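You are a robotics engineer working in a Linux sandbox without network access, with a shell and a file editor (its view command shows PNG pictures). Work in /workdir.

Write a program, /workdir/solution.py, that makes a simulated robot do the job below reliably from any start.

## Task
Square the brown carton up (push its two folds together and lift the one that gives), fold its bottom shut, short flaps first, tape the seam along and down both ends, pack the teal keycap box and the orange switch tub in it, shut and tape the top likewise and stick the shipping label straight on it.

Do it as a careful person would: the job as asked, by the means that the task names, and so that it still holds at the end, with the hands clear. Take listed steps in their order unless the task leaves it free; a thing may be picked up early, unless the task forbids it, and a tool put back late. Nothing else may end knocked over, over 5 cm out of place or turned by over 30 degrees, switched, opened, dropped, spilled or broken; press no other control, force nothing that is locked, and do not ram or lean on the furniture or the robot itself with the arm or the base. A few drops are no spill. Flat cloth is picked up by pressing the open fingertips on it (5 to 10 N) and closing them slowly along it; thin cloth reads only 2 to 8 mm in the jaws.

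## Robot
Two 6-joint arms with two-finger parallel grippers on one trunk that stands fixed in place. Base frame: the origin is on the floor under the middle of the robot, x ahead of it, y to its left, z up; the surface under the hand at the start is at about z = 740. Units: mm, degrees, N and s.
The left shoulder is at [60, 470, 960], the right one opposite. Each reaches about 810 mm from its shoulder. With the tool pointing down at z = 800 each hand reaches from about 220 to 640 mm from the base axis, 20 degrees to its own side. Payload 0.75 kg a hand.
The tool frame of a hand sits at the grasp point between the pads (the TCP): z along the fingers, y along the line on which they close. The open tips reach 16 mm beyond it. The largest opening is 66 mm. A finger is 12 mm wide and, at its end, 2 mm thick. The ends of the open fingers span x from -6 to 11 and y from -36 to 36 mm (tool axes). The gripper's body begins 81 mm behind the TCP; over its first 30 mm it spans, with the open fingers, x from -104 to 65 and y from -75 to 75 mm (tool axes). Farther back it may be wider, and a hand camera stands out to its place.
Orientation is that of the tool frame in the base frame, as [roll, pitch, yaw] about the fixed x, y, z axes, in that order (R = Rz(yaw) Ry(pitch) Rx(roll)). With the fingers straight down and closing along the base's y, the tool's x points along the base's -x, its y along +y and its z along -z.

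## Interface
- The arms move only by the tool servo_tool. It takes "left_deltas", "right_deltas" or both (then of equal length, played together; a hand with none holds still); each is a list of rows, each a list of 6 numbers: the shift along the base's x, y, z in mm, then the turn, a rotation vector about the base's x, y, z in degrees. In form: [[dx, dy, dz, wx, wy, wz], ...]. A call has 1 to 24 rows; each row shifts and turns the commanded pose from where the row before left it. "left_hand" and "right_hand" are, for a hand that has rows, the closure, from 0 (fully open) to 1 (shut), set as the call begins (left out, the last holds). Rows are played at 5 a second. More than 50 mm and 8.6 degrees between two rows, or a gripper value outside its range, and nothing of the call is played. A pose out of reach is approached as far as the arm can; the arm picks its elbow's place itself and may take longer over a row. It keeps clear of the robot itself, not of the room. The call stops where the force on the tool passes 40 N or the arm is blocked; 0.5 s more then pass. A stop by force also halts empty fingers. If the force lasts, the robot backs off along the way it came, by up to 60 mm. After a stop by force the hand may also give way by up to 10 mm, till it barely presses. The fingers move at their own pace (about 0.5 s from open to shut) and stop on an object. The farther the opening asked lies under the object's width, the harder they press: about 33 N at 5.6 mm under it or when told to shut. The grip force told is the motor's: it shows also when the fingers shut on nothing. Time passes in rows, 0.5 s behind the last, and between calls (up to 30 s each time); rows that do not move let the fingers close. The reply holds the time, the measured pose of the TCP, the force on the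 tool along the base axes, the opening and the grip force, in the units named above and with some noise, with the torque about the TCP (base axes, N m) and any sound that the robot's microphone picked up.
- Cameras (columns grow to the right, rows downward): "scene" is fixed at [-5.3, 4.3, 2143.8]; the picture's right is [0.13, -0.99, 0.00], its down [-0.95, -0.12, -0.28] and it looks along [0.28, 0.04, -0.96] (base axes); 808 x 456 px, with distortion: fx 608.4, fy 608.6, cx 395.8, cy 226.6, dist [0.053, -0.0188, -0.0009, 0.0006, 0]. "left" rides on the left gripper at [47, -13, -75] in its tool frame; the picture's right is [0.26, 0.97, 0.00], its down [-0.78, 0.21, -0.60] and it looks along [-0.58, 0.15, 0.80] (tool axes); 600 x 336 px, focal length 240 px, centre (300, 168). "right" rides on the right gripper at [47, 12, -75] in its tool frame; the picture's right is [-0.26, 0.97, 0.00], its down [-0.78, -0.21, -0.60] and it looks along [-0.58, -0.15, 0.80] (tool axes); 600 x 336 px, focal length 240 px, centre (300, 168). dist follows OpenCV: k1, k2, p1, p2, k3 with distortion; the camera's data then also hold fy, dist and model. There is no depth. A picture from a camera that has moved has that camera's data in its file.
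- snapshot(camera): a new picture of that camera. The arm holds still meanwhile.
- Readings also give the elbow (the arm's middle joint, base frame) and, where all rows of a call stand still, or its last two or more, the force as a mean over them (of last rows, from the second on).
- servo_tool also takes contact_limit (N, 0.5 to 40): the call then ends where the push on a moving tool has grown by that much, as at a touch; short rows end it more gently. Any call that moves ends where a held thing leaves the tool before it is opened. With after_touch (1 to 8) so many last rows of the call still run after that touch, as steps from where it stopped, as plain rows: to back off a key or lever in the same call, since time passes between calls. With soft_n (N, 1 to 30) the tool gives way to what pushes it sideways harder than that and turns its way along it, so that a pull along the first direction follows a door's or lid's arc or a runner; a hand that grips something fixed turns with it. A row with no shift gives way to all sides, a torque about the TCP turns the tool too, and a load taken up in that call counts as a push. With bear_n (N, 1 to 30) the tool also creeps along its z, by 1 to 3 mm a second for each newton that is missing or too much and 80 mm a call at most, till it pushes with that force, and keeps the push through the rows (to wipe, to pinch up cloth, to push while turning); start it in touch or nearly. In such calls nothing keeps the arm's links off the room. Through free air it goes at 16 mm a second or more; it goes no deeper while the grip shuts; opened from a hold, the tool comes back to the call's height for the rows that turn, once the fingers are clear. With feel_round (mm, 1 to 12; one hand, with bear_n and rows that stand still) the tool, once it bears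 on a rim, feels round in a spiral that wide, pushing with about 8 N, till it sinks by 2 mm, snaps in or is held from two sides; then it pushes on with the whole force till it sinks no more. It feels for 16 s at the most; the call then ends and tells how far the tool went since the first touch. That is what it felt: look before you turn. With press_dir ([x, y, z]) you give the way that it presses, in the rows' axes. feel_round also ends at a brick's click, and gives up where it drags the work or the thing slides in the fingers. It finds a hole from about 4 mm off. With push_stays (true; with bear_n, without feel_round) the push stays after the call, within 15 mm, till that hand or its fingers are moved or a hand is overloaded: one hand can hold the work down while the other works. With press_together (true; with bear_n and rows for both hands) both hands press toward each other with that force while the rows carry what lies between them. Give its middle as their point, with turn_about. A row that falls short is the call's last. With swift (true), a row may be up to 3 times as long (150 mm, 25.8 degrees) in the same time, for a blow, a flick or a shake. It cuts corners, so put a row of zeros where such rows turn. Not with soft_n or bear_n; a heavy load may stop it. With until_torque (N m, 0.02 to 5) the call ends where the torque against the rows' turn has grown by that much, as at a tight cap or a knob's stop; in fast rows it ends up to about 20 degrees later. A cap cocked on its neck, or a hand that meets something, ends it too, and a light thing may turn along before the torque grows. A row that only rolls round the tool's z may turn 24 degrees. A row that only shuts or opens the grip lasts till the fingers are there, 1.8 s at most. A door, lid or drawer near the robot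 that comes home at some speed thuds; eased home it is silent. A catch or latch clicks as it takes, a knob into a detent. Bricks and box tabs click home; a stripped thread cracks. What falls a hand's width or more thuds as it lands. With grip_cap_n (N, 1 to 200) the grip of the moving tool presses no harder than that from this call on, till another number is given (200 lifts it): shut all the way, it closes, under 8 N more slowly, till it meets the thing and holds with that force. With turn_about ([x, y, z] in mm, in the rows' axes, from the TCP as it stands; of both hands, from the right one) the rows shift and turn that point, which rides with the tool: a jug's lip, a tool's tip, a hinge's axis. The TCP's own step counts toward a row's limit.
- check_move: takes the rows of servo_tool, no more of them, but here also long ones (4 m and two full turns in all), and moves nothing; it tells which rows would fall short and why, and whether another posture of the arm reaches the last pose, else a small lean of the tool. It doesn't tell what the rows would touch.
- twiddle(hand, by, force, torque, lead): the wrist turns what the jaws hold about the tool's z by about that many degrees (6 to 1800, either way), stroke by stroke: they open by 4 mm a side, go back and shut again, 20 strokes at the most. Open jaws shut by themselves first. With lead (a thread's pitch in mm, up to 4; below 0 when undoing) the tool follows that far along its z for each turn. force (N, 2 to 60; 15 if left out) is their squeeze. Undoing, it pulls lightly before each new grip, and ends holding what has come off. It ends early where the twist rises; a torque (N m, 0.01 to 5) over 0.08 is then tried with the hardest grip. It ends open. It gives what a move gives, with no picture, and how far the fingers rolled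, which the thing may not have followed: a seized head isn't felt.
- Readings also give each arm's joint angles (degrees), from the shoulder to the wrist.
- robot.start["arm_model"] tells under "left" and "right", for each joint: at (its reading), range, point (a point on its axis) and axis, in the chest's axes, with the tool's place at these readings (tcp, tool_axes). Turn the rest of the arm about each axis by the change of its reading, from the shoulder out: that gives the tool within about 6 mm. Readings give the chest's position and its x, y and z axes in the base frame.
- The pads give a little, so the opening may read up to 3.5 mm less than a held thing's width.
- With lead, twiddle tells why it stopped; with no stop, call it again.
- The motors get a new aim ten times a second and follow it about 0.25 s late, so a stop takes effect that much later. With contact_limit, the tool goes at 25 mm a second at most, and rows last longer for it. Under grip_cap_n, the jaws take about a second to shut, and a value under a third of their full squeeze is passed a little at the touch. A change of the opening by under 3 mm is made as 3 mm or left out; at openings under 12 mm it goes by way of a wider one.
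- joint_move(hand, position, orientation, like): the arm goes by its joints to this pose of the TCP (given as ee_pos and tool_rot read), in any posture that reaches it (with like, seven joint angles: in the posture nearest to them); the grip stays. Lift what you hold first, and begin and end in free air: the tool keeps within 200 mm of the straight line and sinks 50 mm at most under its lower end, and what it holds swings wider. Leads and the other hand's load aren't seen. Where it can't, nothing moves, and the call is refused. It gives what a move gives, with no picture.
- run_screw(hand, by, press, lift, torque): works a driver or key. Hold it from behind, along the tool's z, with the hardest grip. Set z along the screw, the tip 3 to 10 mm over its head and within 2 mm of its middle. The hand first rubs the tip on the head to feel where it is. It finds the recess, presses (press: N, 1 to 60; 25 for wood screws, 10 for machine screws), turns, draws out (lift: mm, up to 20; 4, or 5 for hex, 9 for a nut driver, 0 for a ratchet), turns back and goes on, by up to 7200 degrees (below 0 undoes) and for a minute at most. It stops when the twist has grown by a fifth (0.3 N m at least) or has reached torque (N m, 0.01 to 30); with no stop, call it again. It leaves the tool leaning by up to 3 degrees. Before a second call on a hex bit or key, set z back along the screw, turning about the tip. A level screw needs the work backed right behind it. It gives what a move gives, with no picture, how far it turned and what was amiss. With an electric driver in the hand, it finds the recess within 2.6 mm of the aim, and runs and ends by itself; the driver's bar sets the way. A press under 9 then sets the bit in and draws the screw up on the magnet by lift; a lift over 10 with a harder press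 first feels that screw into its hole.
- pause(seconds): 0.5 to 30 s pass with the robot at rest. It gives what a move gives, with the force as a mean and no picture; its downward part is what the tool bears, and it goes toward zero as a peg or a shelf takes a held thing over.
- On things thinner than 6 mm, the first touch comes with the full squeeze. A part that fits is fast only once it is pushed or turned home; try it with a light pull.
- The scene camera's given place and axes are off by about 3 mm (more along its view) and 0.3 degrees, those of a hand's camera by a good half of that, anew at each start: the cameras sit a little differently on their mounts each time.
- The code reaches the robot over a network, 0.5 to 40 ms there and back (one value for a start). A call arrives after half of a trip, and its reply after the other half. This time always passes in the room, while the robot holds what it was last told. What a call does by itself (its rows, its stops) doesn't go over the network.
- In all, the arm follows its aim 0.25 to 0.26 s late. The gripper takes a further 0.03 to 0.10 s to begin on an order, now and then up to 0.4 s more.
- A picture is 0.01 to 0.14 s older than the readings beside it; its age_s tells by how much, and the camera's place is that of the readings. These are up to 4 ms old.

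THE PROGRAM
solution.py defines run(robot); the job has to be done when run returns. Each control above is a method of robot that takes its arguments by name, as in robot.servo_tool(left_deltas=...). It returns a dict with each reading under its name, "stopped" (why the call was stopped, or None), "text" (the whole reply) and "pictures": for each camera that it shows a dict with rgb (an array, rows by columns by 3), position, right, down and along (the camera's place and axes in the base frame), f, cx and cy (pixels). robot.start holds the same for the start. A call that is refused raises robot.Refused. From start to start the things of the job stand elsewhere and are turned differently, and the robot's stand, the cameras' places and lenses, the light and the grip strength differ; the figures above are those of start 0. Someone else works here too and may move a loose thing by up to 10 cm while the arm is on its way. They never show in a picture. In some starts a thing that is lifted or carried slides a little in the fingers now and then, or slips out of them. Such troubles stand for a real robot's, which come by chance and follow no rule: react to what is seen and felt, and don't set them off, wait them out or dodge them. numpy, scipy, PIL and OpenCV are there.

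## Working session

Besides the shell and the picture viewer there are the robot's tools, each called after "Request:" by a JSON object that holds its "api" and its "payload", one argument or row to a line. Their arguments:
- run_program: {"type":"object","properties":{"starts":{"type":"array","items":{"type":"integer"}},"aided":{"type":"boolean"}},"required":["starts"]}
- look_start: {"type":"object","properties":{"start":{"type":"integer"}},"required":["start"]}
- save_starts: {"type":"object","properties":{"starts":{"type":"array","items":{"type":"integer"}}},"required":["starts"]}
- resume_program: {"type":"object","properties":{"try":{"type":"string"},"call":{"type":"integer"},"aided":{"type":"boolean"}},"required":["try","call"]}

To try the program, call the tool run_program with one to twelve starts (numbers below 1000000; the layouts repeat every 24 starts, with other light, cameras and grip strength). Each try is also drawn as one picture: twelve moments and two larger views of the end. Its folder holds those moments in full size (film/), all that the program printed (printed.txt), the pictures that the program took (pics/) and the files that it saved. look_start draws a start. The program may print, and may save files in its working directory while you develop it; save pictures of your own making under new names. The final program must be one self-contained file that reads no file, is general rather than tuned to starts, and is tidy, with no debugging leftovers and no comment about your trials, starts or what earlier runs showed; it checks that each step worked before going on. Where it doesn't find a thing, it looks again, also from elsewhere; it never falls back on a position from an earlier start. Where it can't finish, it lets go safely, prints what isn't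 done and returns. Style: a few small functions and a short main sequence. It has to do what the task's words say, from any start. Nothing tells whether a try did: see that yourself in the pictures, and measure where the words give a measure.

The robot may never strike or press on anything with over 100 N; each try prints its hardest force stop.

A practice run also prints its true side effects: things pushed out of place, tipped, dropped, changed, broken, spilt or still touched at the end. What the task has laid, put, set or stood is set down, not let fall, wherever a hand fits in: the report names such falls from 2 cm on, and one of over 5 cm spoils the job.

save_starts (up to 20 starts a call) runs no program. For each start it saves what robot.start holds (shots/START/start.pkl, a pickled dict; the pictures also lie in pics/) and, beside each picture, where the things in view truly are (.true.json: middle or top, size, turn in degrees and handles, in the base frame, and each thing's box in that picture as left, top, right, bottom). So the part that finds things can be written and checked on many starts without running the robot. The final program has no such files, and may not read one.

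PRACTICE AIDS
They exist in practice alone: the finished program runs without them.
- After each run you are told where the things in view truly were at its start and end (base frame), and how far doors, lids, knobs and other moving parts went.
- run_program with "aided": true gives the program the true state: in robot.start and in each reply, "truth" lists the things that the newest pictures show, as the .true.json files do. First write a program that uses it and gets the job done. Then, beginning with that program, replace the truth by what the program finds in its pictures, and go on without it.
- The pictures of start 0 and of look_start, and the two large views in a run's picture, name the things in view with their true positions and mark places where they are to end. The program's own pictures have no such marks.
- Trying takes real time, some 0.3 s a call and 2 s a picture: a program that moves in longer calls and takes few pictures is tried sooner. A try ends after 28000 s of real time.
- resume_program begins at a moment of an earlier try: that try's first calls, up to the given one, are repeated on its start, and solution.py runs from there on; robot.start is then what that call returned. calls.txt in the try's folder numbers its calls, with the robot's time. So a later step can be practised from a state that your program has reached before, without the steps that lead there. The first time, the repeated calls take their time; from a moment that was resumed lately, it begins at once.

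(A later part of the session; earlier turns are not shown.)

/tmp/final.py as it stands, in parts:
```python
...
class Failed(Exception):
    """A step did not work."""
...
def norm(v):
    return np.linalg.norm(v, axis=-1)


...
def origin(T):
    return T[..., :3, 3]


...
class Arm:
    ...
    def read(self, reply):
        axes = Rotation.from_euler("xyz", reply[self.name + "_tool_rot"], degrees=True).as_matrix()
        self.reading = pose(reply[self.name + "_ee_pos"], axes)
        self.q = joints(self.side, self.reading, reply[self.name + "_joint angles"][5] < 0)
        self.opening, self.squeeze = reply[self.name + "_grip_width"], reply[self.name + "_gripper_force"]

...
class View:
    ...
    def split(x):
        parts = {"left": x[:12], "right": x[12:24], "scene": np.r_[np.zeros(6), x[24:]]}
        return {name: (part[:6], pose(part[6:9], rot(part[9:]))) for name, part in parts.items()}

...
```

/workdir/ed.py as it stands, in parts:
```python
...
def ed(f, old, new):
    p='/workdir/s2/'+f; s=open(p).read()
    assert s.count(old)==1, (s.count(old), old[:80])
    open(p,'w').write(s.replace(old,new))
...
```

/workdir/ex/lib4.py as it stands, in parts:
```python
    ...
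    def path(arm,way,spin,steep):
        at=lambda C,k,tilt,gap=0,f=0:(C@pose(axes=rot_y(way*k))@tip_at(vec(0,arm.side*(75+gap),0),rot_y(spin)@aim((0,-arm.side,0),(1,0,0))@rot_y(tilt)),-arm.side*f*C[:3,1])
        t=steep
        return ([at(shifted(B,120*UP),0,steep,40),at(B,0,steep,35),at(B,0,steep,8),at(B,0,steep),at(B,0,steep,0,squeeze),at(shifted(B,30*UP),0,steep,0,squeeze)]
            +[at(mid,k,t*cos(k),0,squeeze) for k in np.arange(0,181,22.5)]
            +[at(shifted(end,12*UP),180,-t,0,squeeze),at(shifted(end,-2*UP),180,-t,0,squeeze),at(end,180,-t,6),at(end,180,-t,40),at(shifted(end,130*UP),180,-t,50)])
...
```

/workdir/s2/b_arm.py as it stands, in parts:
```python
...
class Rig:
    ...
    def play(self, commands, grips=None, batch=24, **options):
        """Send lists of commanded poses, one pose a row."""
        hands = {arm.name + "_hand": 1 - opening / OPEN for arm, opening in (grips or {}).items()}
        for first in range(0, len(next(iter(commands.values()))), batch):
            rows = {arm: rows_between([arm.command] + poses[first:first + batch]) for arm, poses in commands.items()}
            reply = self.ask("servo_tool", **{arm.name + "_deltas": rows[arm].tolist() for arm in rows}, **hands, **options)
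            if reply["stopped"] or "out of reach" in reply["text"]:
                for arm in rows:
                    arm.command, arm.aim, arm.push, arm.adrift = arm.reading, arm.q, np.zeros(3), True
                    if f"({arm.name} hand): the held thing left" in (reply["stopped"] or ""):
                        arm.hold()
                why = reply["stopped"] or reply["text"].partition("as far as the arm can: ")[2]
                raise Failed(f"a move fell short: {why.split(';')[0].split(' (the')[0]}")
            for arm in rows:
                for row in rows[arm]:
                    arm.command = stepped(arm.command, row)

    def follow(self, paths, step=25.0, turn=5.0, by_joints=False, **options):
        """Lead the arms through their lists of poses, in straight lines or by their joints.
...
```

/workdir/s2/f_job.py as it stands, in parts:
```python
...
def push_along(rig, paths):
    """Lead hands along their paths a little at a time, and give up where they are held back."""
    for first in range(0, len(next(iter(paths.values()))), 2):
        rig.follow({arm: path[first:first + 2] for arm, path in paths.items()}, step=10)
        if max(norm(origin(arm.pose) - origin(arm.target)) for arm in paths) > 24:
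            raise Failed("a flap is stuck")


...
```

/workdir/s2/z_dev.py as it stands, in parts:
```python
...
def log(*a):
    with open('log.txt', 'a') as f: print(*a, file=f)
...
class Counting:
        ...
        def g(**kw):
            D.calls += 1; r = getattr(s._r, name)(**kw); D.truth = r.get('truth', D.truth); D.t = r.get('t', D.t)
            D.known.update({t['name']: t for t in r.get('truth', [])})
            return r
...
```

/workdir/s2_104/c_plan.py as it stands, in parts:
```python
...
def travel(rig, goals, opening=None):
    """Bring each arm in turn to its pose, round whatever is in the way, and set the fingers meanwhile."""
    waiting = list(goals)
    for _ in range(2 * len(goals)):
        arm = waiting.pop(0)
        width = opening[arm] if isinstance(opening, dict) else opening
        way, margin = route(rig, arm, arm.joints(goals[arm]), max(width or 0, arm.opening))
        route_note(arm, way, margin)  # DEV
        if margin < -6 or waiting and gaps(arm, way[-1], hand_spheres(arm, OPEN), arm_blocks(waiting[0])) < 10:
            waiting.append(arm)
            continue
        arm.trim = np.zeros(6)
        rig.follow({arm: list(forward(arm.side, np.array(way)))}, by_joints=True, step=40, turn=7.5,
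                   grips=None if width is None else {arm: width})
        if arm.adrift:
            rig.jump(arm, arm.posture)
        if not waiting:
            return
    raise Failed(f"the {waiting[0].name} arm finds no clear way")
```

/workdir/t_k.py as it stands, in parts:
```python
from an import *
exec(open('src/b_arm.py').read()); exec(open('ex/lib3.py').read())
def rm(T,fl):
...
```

```bash
cd /workdir; for f in $(grep -l "held thing left" runs/10[3-9]*/log.txt runs/110*/log.txt); do n=$(grep -n "STOP.*held thing left" $f | head -1 | cut -d: -f1); side=$(sed -n ${n}p $f | grep -o "(left\|(right" | cut -c2); o=$([ $side = l ] && echo r || echo l); echo "$f stop by $side; other before/after:" $(head -$n $f | grep -o " $o\[[^]]*\] e\[[^]]*\]" | tail -1 | sed 's/.* e/e/') / $(tail -n +$n $f | grep -o " $o\[[^]]*\] e\[[^]]*\]" | head -6 | sed 's/.* e/e/' | tr '\n' ' '); done; n=$(grep -n "does not catch" runs/110_start115/log.txt | head -1 | cut -d: -f1); awk -v n=$n 'NR>=n-110 && NR<=n' runs/110_start115/log.txt | grep -E "^ roller|^gun|^carton|TROUBLE" | cut -c1-120; grep "== STAGE" runs/110_start115/log.txt | tail -7
```

```text
runs/104_start47/log.txt stop by r; other before/after: e[ 0 2 -2] / e[1 1 3] e[-2 1 -1] e[-2 -1 0] e[ 0 1 -3] e[-1 3 -2] e[-2 2 -1]
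runs/105_start48/log.txt stop by l; other before/after: e[-2 -3 -4] / e[-2 -3 -5] e[ 0 -3 -4] e[-2 -3 -2] e[-3 -2 -4] e[-3 -2 -5] e[ 0 -4 -4]
runs/105_start54/log.txt stop by r; other before/after: e[ 3 1 -3] / e[ 3 1 -3] e[0 0 0] e[0 0 7] e[ 0 -1 7] e[-1 -1 3] e[-1 1 0]
runs/106_start90/log.txt stop by r; other before/after: e[-1 1 -1] / e[0 0 2] e[-1 0 -2] e[-2 1 -4] e[-1 2 -3] e[-3 0 -1] e[-1 0 -1]
runs/110_start112/log.txt stop by r; other before/after: e[ 1 1 -2] / e[2 1 2] e[ 1 1 -2] e[ 0 -1 -3] e[ 1 2 -3] e[ 1 2 -1] e[ 3 3 -3]
gun q0.45 [-6.  -1.8 -6.7  0.7 -2.5  1.3]
carton #659 P126 q0.18 [394  78  35   0  90  90  90  90] 
 roller (-140, 20, -4, 0, 0.0, '') [-141.    1.   18.] -4  w21.8
 roller (-130, -44, -4, 0, 0.0, '') [-130.    4.  -48.] -4  w21.8
 roller (-128, -44, 1, 0, 4.0, '') [-118.    3.  -48.] 0  w21.8
 roller (-118, -44, 1, 0, 4.0, '') [-114.    3.  -48.] 0  w21.8
 roller (-114, -44, 1, 0, 4.0, '') [-115.    3.  -48.] 1  w22.0
 roller (-115, -44, 1, 0, 4.0, ' rip') [-115.    4.  -49.] 2  w22.1
 roller (-115, -44, 1, 0, 5.5, '') [-118.    3.  -49.] 3  w22.6
 roller (-118, -28, 1, 0, 5.5, ' rip') [-118.    2.  -32.] 2  w22.9
 roller (-118, -14, 1, 0, 5.5, ' rip') [-117.    1.  -18.] 1  w22.9
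 roller (-119, -2, 1, 0, 5.5, ' rip') [-110.   -2.    1.] 0  w22.9
 roller (-126, 2, -4, 0, 0.0, '') [-124.    2.   -0.] -4  w21.8
 roller (-126, 26, -4, 0, 0.0, '') [-124.    2.   23.] -4  w21.8
 roller (-94, 26, -4, 0, 0.0, '') [-93.   3.  20.] -4  w21.8
 roller (-92, 10, -4, 9, 0.0, '') [-94.   3.   7.] -4  w21.8
 roller (-75, 9, 0, 12, 1.0, ' rip') [-73.   0.   6.] 0  w21.8
 roller (-25, 10, 9, 17, 1.0, ' rip, rip') [-24.   5.   5.] 9  w21.8
 roller (40, 10, 10, 17, 1.0, ' rip, rip') [42.  6.  5.] 10  w21.8
 roller (85, 10, 11, 17, 1.0, ' rip') [88.  5.  4.] 11  w21.8
 roller (100, 10, 22, 13, 0.0, ' rip') [100.   4.   4.] 21  w21.8
 roller (112, 12, 42, 3, 0.0, '') [116.   4.   3.] 41  w21.8
 roller (133, 4, 56, 0, 0.0, '') [135.   3.  -1.] 56  w21.8
 roller (133, -19, 56, 0, 0.0, '') [133.   3. -23.] 56  w21.8
 roller (128, -19, 56, 0, -4.0, '') [123.   2. -23.] 57  w21.8
 roller (121, -19, 56, 0, -4.0, '') [122.   2. -21.] 57  w21.8
 roller (120, -19, 56, 0, -4.0, '') [121.   2. -21.] 56  w21.8
 roller (120, -31, 56, 0, -4.0, '') [123.   2. -35.] 56  w22.0
 roller (121, -19, 56, 0, -5.0, '') [126.   3. -33.] 53  w22.4
 roller (124, -31, 56, 0, -5.0, '') [127.   2. -34.] 55  w22.6
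 roller (125, -19, 56, 0, -6.0, '') [127.   4. -29.] 55  w22.9
 roller (125, -31, 56, 0, -6.0, '') [127.   2. -30.] 56  w22.9
 roller (125, -19, 56, 0, -7.0, '') [126.   3. -22.] 56  w22.9
 roller (125, -31, 56, 0, -7.0, '') [126.   1. -28.] 57  w22.9
TROUBLE tape_seam the tape does not catch on the carton #714 [('tape_far_end', 2148), ('catch', 2124)]
== STAGE tape_seam call 405 t 638 cpu 74 grip 32.9 MB 331
== STAGE turn_over call 433 t 705 cpu 86 grip 32.9 MB 331
== STAGE fill call 539 t 834 cpu 103 grip 32.9 MB 331
== STAGE fold_flaps call 606 t 933 cpu 110 grip 32.9 MB 331
== STAGE tape_seam call 825 t 1316 cpu 151 grip 32.9 MB 331
== STAGE stick_label call 900 t 1407 cpu 159 grip 32.9 MB 331
== STAGE park call 903 t 1412 cpu 159 grip 32.9 MB 331
```

```bash
cd /workdir; cat > t_f.py <<'E'
import glob,re,sys
for f in sorted(sum((glob.glob(a+'/log.txt') for a in sys.argv[1:]),[])):
    L=open(f).read().split('\n'); g=re.findall(r'STAGE.*grip ([\d.]+)','\n'.join(L))
    for i,l in enumerate(L):
        if 'lead_long_flap' in l and ' r[' in l and ' l[' not in l and float(re.findall(r'w([\d.]+)',l)[0])<8 and 'lead_long_flap' in L[i-1] and float(re.findall(r'w([\d.]+)',L[i-1])[-1])>40:
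            z=int(re.search(r'r\[.*? (\d+)\]',l)[1])
            if z>890: continue
            c=[x for x in L[:i] if x.startswith('carton')][-1]
            rows=[x for x in L[i:i+22] if x.startswith(' #')]
            w=[re.findall(r'w([\d.]+)',x)[0] for x in rows[:4]]
            e=[re.search(r'e\[(.*?)\]',x)[1].split() for x in rows if 'press_flat' in x and ' l[' in x][2:]
            F=re.search(r'e\[(.*?)\] F\[(.*?)\]',rows[3])
            print(f[5:-8].replace('start',''),g[-1][:2],' '.join(c.split('[')[1].split(']')[0].split()[3:]),'w',*w,'e',*F[1].split(),'F',*F[2].split(),'|',*[round(sum(int(v)**2 for v in x)**.5) for x in e],'STUCK'*any('stuck' in x for x in L[i:i+22]))
E
python3 t_f.py 'runs/10[4569]_*' 'runs/110_*'
```

```text
104_24 33 -1 57 -8 54 -14 w 2.6 3.2 2.9 2.6 e 2 3 1 F 0 -8 1 | 2 10 10 10 10 
104_26 33 0 58 -10 56 -9 w 2.5 2.7 2.6 2.6 e 1 0 0 F -1 -8 2 | 2 4 4 6 9 
104_27 21 -1 60 -10 55 -10 w 2.8 3.5 3.2 3.2 e 1 0 0 F -1 -7 2 | 5 3 2 2 4 
104_29 26 -1 57 -13 58 -10 w 2.6 2.9 2.9 2.6 e 2 0 0 F 0 -7 0 | 2 5 2 3 4 
104_37 26 -1 58 -11 57 -10 w 2.5 3.5 3.5 3.0 e 1 2 1 F 0 -8 1 | 4 9 8 7 7 
104_41 24 0 58 -12 57 -10 w 3.1 3.6 3.6 3.1 e -2 2 1 F 0 -8 1 | 4 9 7 7 9 
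104_42 33 0 59 -12 57 -10 w 2.7 3.0 2.7 2.7 e -1 1 0 F 0 -6 2 | 4 8 8 8 9 
104_43 33 1 59 -9 56 -9 w 3.2 3.5 4.2 2.6 e 0 2 1 F -1 -7 1 | 1 8 9 9 11 
104_44 29 -1 58 -11 54 -9 w 2.6 3.2 2.7 2.7 e 0 0 -1 F -2 -8 2 | 3 7 7 8 8 
104_45 26 -1 57 -10 54 -9 w 2.6 3.0 3.0 3.0 e 3 1 0 F -1 -7 1 | 3 5 7 8 10 
104_46 27 -2 56 -11 56 -9 w 2.7 3.1 3.1 2.7 e 2 1 -2 F 0 -7 1 | 1 5 6 8 7 
105_49 34 -1 58 -13 55 -10 w 2.4 2.4 2.4 2.4 e 1 -1 -1 F -2 -10 3 | 3 3 4 4 5 
105_52 28 0 58 -13 59 -8 w 2.8 3.2 2.8 2.8 e -1 0 0 F -1 -7 1 | 6 6 6 5 7 
105_54 33 -1 61 -13 56 -10 w 2.5 2.9 3.1 3.8 e 4 2 3 F 0 -6 2 | 4 11 20 26 STUCK
105_54 33 -3 90 -19 59 7 w 2.3 2.3 2.3 2.3 e 0 -1 -1 F -2 -10 2 | 2 7 8 9 11 
105_55 31 0 58 -13 59 -10 w 2.7 3.0 2.7 2.7 e 2 1 0 F 0 -5 1 | 3 5 5 5 6 
105_56 32 -1 58 -12 60 -10 w 2.4 2.4 2.4 2.4 e 1 -2 -2 F -1 -9 1 | 3 3 3 4 3 
105_57 33 -2 64 -11 57 -8 w 2.5 2.5 3.1 3.1 e 1 1 2 F -2 -8 3 | 5 6 11 8 9 
105_58 31 -1 57 -11 58 -11 w 2.6 3.0 2.8 2.6 e 0 3 1 F 0 -7 1 | 4 7 6 7 8 
105_59 32 0 57 -12 57 -10 w 2.5 2.9 2.5 2.5 e 0 0 -1 F -1 -7 2 | 1 2 3 5 8 
105_60 33 0 60 -8 56 -13 w 2.4 2.6 2.6 2.4 e 2 0 -1 F -1 -8 2 | 2 2 1 1 4 
105_66 33 -1 58 -13 61 -12 w 2.6 2.6 2.6 2.6 e 1 1 0 F -1 -6 1 | 1 2 3 4 6 
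106_72 32 -1 58 -9 55 -10 w 2.5 3.2 3.2 2.5 e 2 4 0 F 0 -6 0 | 4 12 10 10 12 
106_73 20 -1 57 -13 58 -10 w 2.7 2.9 3.2 3.1 e 2 -1 0 F -2 -9 1 | 4 3 2 1 6 
106_74 26 0 59 -12 55 -8 w 2.6 2.6 2.6 2.6 e -2 -1 -2 F -3 -10 5 | 3 2 3 1 5 
106_75 33 -1 56 -13 57 -10 w 2.4 2.4 2.4 2.4 e 0 0 -3 F -1 -8 2 | 3 2 2 2 3 
106_76 28 0 62 -12 57 -8 w 3.3 3.3 3.7 3.0 e -4 0 0 F 0 -7 1 | 4 10 9 10 12 
106_77 33 0 56 -10 60 -10 w 2.4 2.4 2.4 2.4 e 1 -2 -2 F 0 -7 1 | 4 3 4 4 4 
106_78 33 0 59 -11 57 -12 w 2.7 2.7 2.7 2.7 e 1 1 1 F 0 -8 2 | 1 3 4 5 7 
106_85 21 -1 59 -11 57 -10 w 2.9 3.5 3.5 3.3 e 2 0 -1 F 0 -8 2 | 2 6 7 8 10 
106_89 25 0 57 -14 60 -10 w 2.5 3.4 3.1 2.8 e 0 1 0 F -1 -7 1 | 2 3 2 2 4 
106_90 21 0 60 -11 55 -9 w 2.6 2.6 2.6 2.6 e 0 -2 -3 F -2 -9 2 | 4 3 2 2 3 
106_93 34 0 56 -11 58 -10 w 2.6 2.6 2.6 2.6 e 1 1 -2 F -1 -8 1 | 4 4 4 5 7 
106_94 33 1 58 -13 55 -10 w 3.1 3.1 2.7 2.7 e -1 3 0 F -1 -7 1 | 2 9 9 7 9 
109_100 22 -1 60 -13 56 -9 w 2.8 3.8 3.8 3.8 e 0 -1 1 F 0 -9 2 | 5 5 4 3 4 
109_101 20 0 57 -13 56 -10 w 2.8 3.7 3.7 3.5 e 0 2 1 F 0 -9 1 | 2 2 3 3 5 
109_102 33 -1 58 -13 56 -9 w 2.4 2.8 2.4 2.4 e 0 1 0 F 0 -7 1 | 1 1 2 3 5 
109_103 25 -1 59 -14 58 -9 w 2.7 3.1 3.1 3.1 e -1 0 -1 F 0 -5 1 | 4 4 2 2 4 
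109_104 33 -1 57 -10 58 -10 w 2.3 2.3 2.3 2.7 e -1 -1 -3 F -2 -9 2 | 4 5 4 4 5 
109_105 32 -1 60 -13 57 -10 w 2.4 3.0 2.7 2.4 e -2 0 -1 F 0 -7 2 | 4 2 3 3 6 
109_106 24 0 55 -11 55 -12 w 2.6 3.3 3.6 3.0 e 0 0 -1 F 0 -6 2 | 1 3 4 5 7 
109_107 33 -1 59 -14 59 -10 w 2.5 2.5 2.5 2.5 e 1 -1 -2 F -1 -8 1 | 4 3 3 4 4 
109_96 23 -1 59 -11 57 -8 w 2.9 3.3 3.3 3.0 e 1 1 -2 F 0 -8 2 | 4 5 6 4 6 
109_97 33 0 57 -11 57 -10 w 2.5 2.5 2.5 2.5 e 2 1 -2 F -1 -10 2 | 2 4 4 4 6 
109_98 33 -1 61 -10 55 -9 w 2.5 2.5 2.5 2.5 e 2 0 -1 F -2 -9 2 | 3 1 1 2 4 
109_99 33 -1 57 -11 60 -10 w 2.5 2.5 2.5 2.5 e 2 2 -1 F -3 -9 1 | 2 3 3 5 5 
110_108 33 0 59 -9 58 -12 w 2.3 2.7 2.6 2.5 e 2 2 0 F 0 -9 1 | 3 5 5 4 6 
110_109 23 -1 59 -10 57 -10 w 3.1 3.6 3.6 3.2 e 0 3 2 F 0 -6 1 | 2 9 9 8 11 
110_110 26 -2 58 -11 55 -10 w 2.7 3.1 2.9 2.7 e -1 1 -1 F -1 -9 1 | 3 2 3 3 5 
110_111 33 0 57 -13 57 -9 w 2.7 3.0 2.7 2.7 e 2 1 1 F -1 -7 1 | 2 8 8 9 9 
110_112 20 0 60 -12 55 -9 w 3.5 3.8 4.2 4.5 e 1 1 0 F -1 -7 4 | 5 13 24 STUCK
110_113 26 2 60 -7 58 -15 w 2.5 3.1 2.9 2.7 e 1 0 0 F -1 -7 1 | 1 2 5 7 9 
110_114 23 -1 57 -13 57 -11 w 2.8 2.5 2.8 2.8 e 1 0 -1 F -2 -8 1 | 2 2 2 2 4 
110_115 32 0 58 -10 56 -9 w 2.8 3.1 2.8 2.6 e 0 0 -1 F -1 -6 1 | 1 7 8 8 9 
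110_116 33 -1 58 -12 58 -10 w 2.6 2.6 2.6 2.6 e 1 1 -1 F -1 -9 2 | 4 3 3 1 3 
110_117 31 0 58 -11 56 -9 w 2.7 3.0 2.7 2.7 e 1 2 -1 F 0 -6 2 | 2 5 6 7 9 
110_118 21 0 59 -10 57 -10 w 2.6 3.6 3.6 3.6 e 2 1 0 F -1 -10 2 | 4 11 9 10 9 
110_119 33 0 59 -13 56 -11 w 2.7 3.0 2.7 2.7 e 0 1 1 F -1 -6 2 | 4 2 3 4 5 
```

```bash
cd /workdir; cat > /tmp/e1.py <<'E'
import sys; sys.path.insert(0,'/workdir')
from ed import *
ed('c_plan.py', '''        if arm.adrift:
''', '''        if arm.adrift or norm(origin(arm.pose) - origin(arm.target)) > 18:
''')
ed('b_arm.py', '''                for arm in rows:
                    arm.command, arm.aim, arm.push, arm.adrift = arm.reading, arm.q, np.zeros(3), True
''', '''                self.left.adrift = self.right.adrift = True
                for arm in rows:
                    arm.command, arm.aim, arm.push = arm.reading, arm.q, np.zeros(3)
''')
ed('f_job.py', '''    """Lead hands along their paths a little at a time, and give up where they are held back."""
''', '''    """Lead hands along their paths a little at a time. Where they are held back, go back and give up."""
''')
ed('f_job.py', '''            raise Failed("a flap is stuck")
''', '''            rig.follow({arm: path[first::-1] for arm, path in paths.items()}, step=10)
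            raise Failed("a flap is stuck")
''')
E
python3 /tmp/e1.py; ./mk.sh 9; grep -n "def tstate" -A8 s2/z_dev.py | cut -c1-220
```

```text
13:def tstate():
14-    T = {t['name']: t for t in D.truth or []}
15-    c = T.get('brown carton'); c = 'C%d,%d,%d ' % (*c['centre'][:2], c['yaw']) if c else ''
16-    return c + ' '.join(''.join(w[0] for w in n.split()[2:]) + '=%d' % t['now'] for n, t in sorted(T.items()) if 'now' in t and abs(t['now']) > 3)
17-def note(rig, r, args):
18-    arms = [a for a in rig.arms if a.name + '_deltas' in args or args.get('hand') == a.name]
19-    s = ' #%d %s ' % (D.calls, where())
20-    for a in arms: s += '%s%s e%s F%s w%.1f ' % (a.name[0], np.int32(origin(a.pose)), np.int32(np.rint(difference(a.target, a.pose)[:3])), np.int32(r[a.name + '_ft_force']), a.opening); D.grip = max(getattr(D, 'grip',
21-    for t in D.truth or []:
```

Request:
{"api": "resume_program", "payload": {
  "try": "110_start112",
  "call": 527,
  "aided": true
}}

```text
start 112: the program ran to its end; ended at 977 s after 104 calls; force stops 0; side effects: none; picture: runs/111_start112/film.png
truly, at the start (base frame, mm): teal keycap box middle [484.0, -77.0, 756.0], turned 62.0 degrees; brown carton inside top [403.0, 291.0, 818.0], turned -98.0 degrees; shipping label middle [642.0, -112.0, 815.0], turned -105.0 degrees; brown carton left wall middle [447.0, 315.0, 748.0], turned to 2.0 degrees (shut 90.0, open 0.0); brown carton left bottom flap middle [368.0, 327.0, 748.0], turned to 0.0 degrees (shut 90.0, open 0.0); brown carton left top flap middle [526.0, 304.0, 748.0], turned to 0.0 degrees (shut 90.0, open 0.0); brown carton front bottom flap middle [359.0, 298.0, 742.0], turned to 0.0 degrees (shut 90.0, open 0.0); brown carton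 front top flap middle [525.0, 273.0, 742.0], turned to 0.0 degrees (shut 90.0, open 0.0); sticker roll middle [416.0, -500.0, 752.0], turned 90.0 degrees; blue tape gun middle [481.0, 506.0, 769.0], turned 9.0 degrees; brown carton back wall middle [421.0, 137.0, 751.0], turned to 178.0 degrees (shut 90.0, open 0.0); brown carton back bottom flap middle [338.0, 149.0, 751.0], turned to 0.0 degrees (shut 90.0, open 0.0); brown carton back top flap middle [504.0, 125.0, 751.0], turned to 0.0 degrees (shut 90.0, open 0.0); brown carton right wall middle [416.0, 107.0, 744.0], turned to 2.0 degrees (shut 90.0, open 0.0); teal t-shirt middle [600.0, -755.0, 742.0], its own corners (two of the hem, then the upper outer ends) [[331.0, -586.0, 742.0], [350.0, -950.0, 743.0], [741.0, -1022.0, 743.0], [712.0, -474.0, 743.0]], the middle of its top edge [824.0, -743.0, 742.0], 100% lying open; brown carton right bottom flap middle [337.0, 119.0, 744.0], turned to -0.0 degrees (shut 90.0, open 0.0)
truly, at the end (base frame, mm): brown carton middle [380.0, 146.0, 787.0], turned 12.0 degrees; orange switch tub middle [385.0, 110.0, 774.0], turned 67.0 degrees; shipping label middle [642.0, -112.0, 815.0], turned -105.0 degrees; brown carton back top flap middle [410.0, 23.0, 861.0], turned to 44.4 degrees (shut 90.0, open 0.0); brown carton front top flap middle [387.0, 117.0, 857.0], turned to 50.9 degrees (shut 90.0, open 0.0); brown carton left top flap middle [331.0, 57.0, 831.0], turned to 87.8 degrees (shut 90.0, open 0.0); brown carton right top flap middle [465.0, 85.0, 831.0], turned to 87.4 degrees (shut 90.0, open 0.0); brown carton back wall middle [416.0, -4.0, 788.0], turned to 91.0 degrees (shut 90.0, open 0.0); brown carton left wall middle [294.0, 48.0, 788.0],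 turned to 89.0 degrees (shut 90.0, open 0.0); label feeder middle [674.0, -121.0, 777.0], turned -105.0 degrees; blue tape gun middle [495.0, 511.0, 769.0], turned 13.0 degrees
truly, parts that move: brown carton left wall turns from 90 (shut) to 0 (open) degrees: 2 at the start, 2 to 91.4 on the way, 89 at the end; brown carton left bottom flap turns from 90 (shut) to 0 (open) degrees: 0 at the start, 0 to 111.9 on the way, 89.7 at the end; brown carton left top flap turns from 90 (shut) to 0 (open) degrees: 0 at the start, 0 to 102.4 on the way, 87.8 at the end; brown carton front bottom flap turns from 90 (shut) to 0 (open) degrees: 0 at the start, -5.5 to 90.3 on the way, 89.9 at the end; brown carton front top flap turns from 90 (shut) to 0 (open) degrees: 0 at the start, -80.5 to 88.8 on the way, 50.9 at the end; brown carton back wall turns from 90 (shut) to 0 (open) degrees: 178 at the start, 88.6 to 178 on the way, 91 at the end; brown carton back bottom flap turns from 90 (shut) to 0 (open) degrees: 0 at the start, -1 to 90.3 on the way, 89.8 at the end; brown carton back top flap turns from 90 (shut) to 0 (open) degrees: 0 at the start, -75.7 to 88.3 on the way, 44.4 at the end
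a flap is stuck: trying again
```

```bash
cd /workdir; grep -E "lead_long|press_flat|crease_long|TROUBLE|^carton" runs/111_start112/log.txt | grep -v plan | sed -E 's/ +/ /g; s/(bbf|fbf|lbf|rbf|lw|rw)=[-0-9]+ ?//g' | cut -c1-190 | head -40
```

```text
carton #543 P0 q0.35 [392 51 27 1 58 -41 54 -40] true [396. 48. 26. -1. 55. -41. 54. -38.]
carton #559 P3 q0.35 [388 51 25 -1 57 -12 56 -7] true [392. 50. 25. -0. 55. -11. 54. -11.]
 #560 lead_long_flap:1787 l[458 100 937] e[2 2 0] F[-9 6 -1] w0.0 C359,120,25 btf=-10 bw=91 ftf=-11 ltf=53 rtf=55 
 #561 lead_long_flap:1787 r[396 -78 962] e[ 39 -33 19] F[1 1 2] w56.0 C359,120,25 btf=-10 bw=91 ftf=-11 ltf=53 rtf=55 
 #562 lead_long_flap:1787 r[356 -43 945] e[-1 1 1] F[0 1 1] w56.0 C359,120,25 btf=-10 bw=91 ftf=-11 ltf=53 rtf=55 
 #563 lead_long_flap:1788 r[359 -45 942] e[ 1 -1 -1] F[0 3 2] w56.0 C359,120,25 btf=-10 bw=91 ftf=-11 ltf=53 rtf=55 
 #564 lead_long_flap:1788 r[357 -45 943] e[-1 0 0] F[-2 -5 0] w56.0 C359,120,25 btf=-10 bw=91 ftf=-11 ltf=53 rtf=55 
 #565 lead_long_flap:1789 l[442 93 857] e[ 3 3 -3] F[0 1 1] w0.0 r[355 -43 872] e[-2 2 0] F[0 0 4] w56.0 C359,120,25 btf=-10 bw=91 ftf=-11 ltf=54 rtf=74 
 #566 lead_long_flap:1789 l[440 92 842] e[3 3 0] F[-1 2 5] w0.0 r[358 -45 855] e[-2 4 3] F[0 2 3] w56.2 C359,120,25 btf=-10 bw=91 ftf=-11 ltf=68 rtf=94 
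 #567 lead_long_flap:1791 r[357 -41 852] e[1 0 1] F[-2 -8 4] w56.0 C359,120,25 btf=-9 bw=91 ftf=-11 ltf=88 rtf=95 
 #568 lead_long_flap:1792 r[355 -40 850] e[-1 1 -1] F[-2 -4 3] w3.0 C358,117,25 btf=17 bw=91 ftf=-11 ltf=78 rtf=95 
 #569 lead_long_flap:1796 r[354 -38 850] e[ 1 -3 3] F[-1 -5 4] w4.2 C357,117,25 btf=22 bw=91 ftf=-11 ltf=78 rtf=95 
 #570 lead_long_flap:1796 r[353 -34 850] e[1 0 3] F[ 0 -5 4] w4.5 C357,117,24 btf=29 bw=92 ftf=-11 ltf=79 rtf=96 
 #571 lead_long_flap:1796 r[352 -31 849] e[0 3 3] F[-2 -8 3] w4.5 C357,117,24 btf=38 bw=92 ftf=-11 ltf=82 rtf=96 
 #572 lead_long_flap:1797 l[438 91 946] e[ 1 3 -2] F[ 3 -1 -3] w0.0 C357,117,24 btf=38 bw=92 ftf=-11 ltf=82 rtf=96 
 #573 press_flat:1804 l[355 202 933] e[-1 -1 -3] F[ 6 -3 0] w66.0 C357,117,24 btf=38 bw=92 ftf=-11 ltf=82 rtf=96 
 #574 press_flat:1805 l[356 202 884] e[ 0 1 -2] F[ 1 -1 2] w66.0 C357,117,24 btf=38 bw=92 ftf=-11 ltf=82 rtf=96 
 #575 press_flat:1806 l[373 176 889] e[ 3 5 -3] F[-6 7 0] w65.2 C360,115,24 btf=38 bw=92 ltf=82 rtf=96 
 #576 press_flat:1806 l[389 162 890] e[ 9 12 1] F[-6 11 5] w64.5 C373,109,20 btf=39 bw=92 ltf=82 rtf=88 
 #577 press_flat:1806 l[405 149 881] e[16 16 5] F[-6 16 12] w64.0 C388,102,17 btf=38 bw=92 ftf=5 ltf=82 rtf=88 
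 #578 press_flat:1806 l[416 136 878] e[22 16 22] F[-10 19 24] w64.2 C397,100,15 btf=37 bw=91 ftf=15 ltf=83 rtf=87 
 #579 press_flat:1806 l[366 181 886] e[ 2 -4 -4] F[ 8 -8 -5] w66.0 C351,132,23 btf=38 bw=91 ftf=7 ltf=84 rtf=87 
TROUBLE fold_flaps a flap is stuck #579 [('crease_long_flaps', 1819), ('press_flat', 1806)]
carton #593 P6 q0.36 [392 74 16 0 62 -9 56 5] true [398. 72. 15. -1. 59. -8. 54. 4.]
 #594 lead_long_flap:1787 l[465 107 940] e[1 0 2] F[-7 6 -1] w0.0 C378,146,15 btf=4 bw=90 ftf=-7 ltf=53 rtf=59 
 #595 lead_long_flap:1787 r[344 -8 947] e[-2 3 1] F[1 0 2] w56.0 C378,146,15 btf=4 bw=90 ftf=-7 ltf=53 rtf=59 
 #596 lead_long_flap:1788 r[349 -12 945] e[ 2 -1 -2] F[0 1 3] w56.0 C378,146,15 btf=4 bw=90 ftf=-7 ltf=53 rtf=59 
 #597 lead_long_flap:1788 r[347 -12 947] e[ 1 -1 1] F[ 0 0 -3] w56.0 C378,146,15 btf=4 bw=90 ftf=-7 ltf=53 rtf=59 
 #598 lead_long_flap:1788 r[346 -10 948] e[-1 1 1] F[-2 -8 0] w56.0 C378,146,15 btf=4 bw=90 ftf=-7 ltf=53 rtf=59 
 #599 lead_long_flap:1789 l[448 105 862] e[2 2 0] F[ 7 -3 1] w0.0 r[347 -11 877] e[1 0 3] F[0 1 3] w56.0 C378,146,15 btf=4 bw=90 ftf=-7 ltf=59 rtf=71 
 #600 lead_long_flap:1789 l[445 103 845] e[2 2 2] F[1 0 4] w0.0 r[347 -14 861] e[-1 2 4] F[0 2 5] w56.0 C378,146,15 btf=4 bw=90 ftf=-7 ltf=74 rtf=91 
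 #601 lead_long_flap:1791 r[346 -10 856] e[0 0 1] F[-1 -7 4] w55.8 C378,146,14 btf=4 bw=90 ftf=-7 ltf=89 rtf=91 
 #602 lead_long_flap:1792 r[345 -10 853] e[-2 -1 -2] F[0 0 3] w2.8 C376,143,15 btf=19 bw=90 ftf=-7 ltf=79 rtf=91 
 #603 lead_long_flap:1796 r[345 -8 852] e[ 1 -7 3] F[ 0 -6 3] w3.5 C376,143,15 btf=23 bw=91 ftf=-7 ltf=80 rtf=92 
 #604 lead_long_flap:1796 r[345 -4 851] e[ 1 -3 2] F[-1 -8 3] w3.8 C375,143,15 btf=32 bw=91 ftf=-7 ltf=82 rtf=92 
 #605 lead_long_flap:1796 r[343 -1 849] e[-1 0 0] F[-1 -9 1] w3.5 C375,142,15 btf=42 bw=91 ftf=-7 ltf=84 rtf=92 
 #606 lead_long_flap:1797 l[444 100 949] e[ 1 -1 0] F[ 0 0 -4] w0.0 C374,143,15 btf=42 bw=91 ftf=-7 ltf=84 rtf=88 
 route press_flat:1804 l 4 16
 #607 press_flat:1804 l[385 223 939] e[-1 -2 0] F[ 1 -1 2] w65.8 C374,143,15 btf=42 bw=91 ftf=-7 ltf=84 rtf=88 
 #608 press_flat:1805 l[384 223 889] e[-2 0 -1] F[ 0 -1 2] w65.8 C374,143,15 btf=42 bw=91 ftf=-7 ltf=84 rtf=88 
```

```bash
cd /workdir; ls; wc -l s2/*.py; grep -n "^def \|^class " s2/f_job.py
```

```text
an.py
ba0.pkl
ba0.py
ba1.py
ba13.pkl
ba3.pkl
boxfit.py
cal
dall.sh
dr.sh
dry.py
e1.py
ed.py
ends.py
ex
fin.py
fr.py
fr2.py
fr3.py
g_.py
getlay.py
h_.py
kin.py
lay
lay.py
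lc.sh
lg.sh
lib0.py
m0.npy
m13.npy
m3.npy
mk.sh
mk18.py
mklay.py
mont.py
off.py
pics
post.sh
qs.py
rl.sh
runs
s2
s2_072
s2_078
s2_085
s2_094
s2_095
s2_099
s2_100
s2_101
s2_104
sh.py
shots
solution.py
src
start0
t1.py
t10.py
t2.py
t3.py
t4.py
t5.py
t6.py
t7.py
t8.py
t9.py
t_blk.py
t_cal.py
t_col.py
t_d.py
t_e.py
t_f.py
t_fetch.py
t_find.py
t_fit.py
t_g.py
t_g2.py
t_h.py
t_k.py
t_l.py
t_l1.py
t_l2.py
t_low.py
t_o.py
t_p.py
t_pack.py
t_pp.py
t_q.py
t_q2.py
t_r.py
t_s.py
t_sq.py
t_sw.py
t_t.py
t_turn.py
t_v.py
t_x.py
tp.sh
ts.py
v
   177 s2/a_geom.py
   183 s2/b_arm.py
   156 s2/c_plan.py
   183 s2/d_cam.py
   382 s2/e_see.py
   779 s2/f_job.py
   589 s2/g_tape.py
    41 s2/h_main.py
   140 s2/z_dev.py
  2630 total
5:def hand(point, along, closing, tip=TIP):
9:def pushing(frame, T, *force):
14:def together(goals):
19:def poses_of(goals):
23:def draw_back(rig, arm, attempt):
34:def withdraw(rig):
45:def persist(rig, step, tries=5, look=True):
60:def reaching(rig, arm, choices, **details):
65:def site_scores(sites, needs, cost):
76:def better_site(rig, scores_at, here, *ranges, tolerance=5):
83:def remoteness(sites, x, y, yaw, per_degree):
87:def footprint_gaps(rig, frames, half_length, half_width, but=(), heights=(30,)):
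106:def in_tool(grasp, spheres):
110:def still_there(rig, arm, name):
117:def approach(rig, arm, name, plan, opening=OPEN):
136:def check_grip(arm, name):
142:def take_hold(rig, arm, name, pick):
150:def let_go(rig, arm, opening, up=100):
156:def unload(rig):
166:def hover_over_carton(rig, T):
179:def set_down(rig, arm, name, put, entry, spare):
189:def picking_margins(rig, arm, name, place):
194:def carry(rig, arm, name, goals, entry=60 * UP, spare=15):
229:def free_spots(rig, name, xs, ys, wish, arms):
243:def set_aside(rig, name):
261:def fold_poses(gap, heights=(3, 6), angle=0):
269:def wedge_pose(angle):
276:def clamp_pose(side, gap, spin, lying=False):
282:def standing_way(wall, skew=10):
289:def clamp_choices(side, way):
294:def sidestep(sites):
299:def squaring_scores(rig, sites):
315:def press_pose(arm, points):
322:def pressable(rig, arm, points, spare):
331:def press_pairs(rig, frames, spare=0):
339:def sliding_way(rig, start, goal):
363:def drag(rig, paths):
373:def slide_flat(rig, way):
389:def place_flat(rig):
401:def push_folds(rig):
447:def wedge_open(rig, wall):
461:def square_up(rig):
470:def stand_up(rig):
498:def crampedness(rig, sites, half_length=109):
506:def swivel(rig, way):
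522:def corner_pose(side, end, turn, spin, tilt, gap=0, up=0):
530:def slide_shut(rig, way):
552:def bring(rig, move, scores_at, yaws):
571:def sprung(angle):
576:def push_along(rig, paths):
585:class Stroke:
613:class Tucking(Stroke):
623:class Wedging(Stroke):
636:class Spreading(Stroke):
646:class Shutting(Stroke):
658:def own_half(carton, flap):
663:def straddles(carton, flap, tilts, leans):
669:def push_flaps(rig, strokes, in_turn=False):
678:def let_spring(rig, strokes):
685:def pinch_pose(carton, angle, spin, back=0, inward=0):
690:def pinch_choices(carton):
694:def lead_long_flap(rig, spin):
720:def press_flat(rig, arm):
730:def crease_long_flaps(rig):
747:def tuck_short_flaps(rig):
758:def fold_long_flaps(rig):
773:def folding_scores(rig, sites):
778:def bring_to_folding(rig):
```

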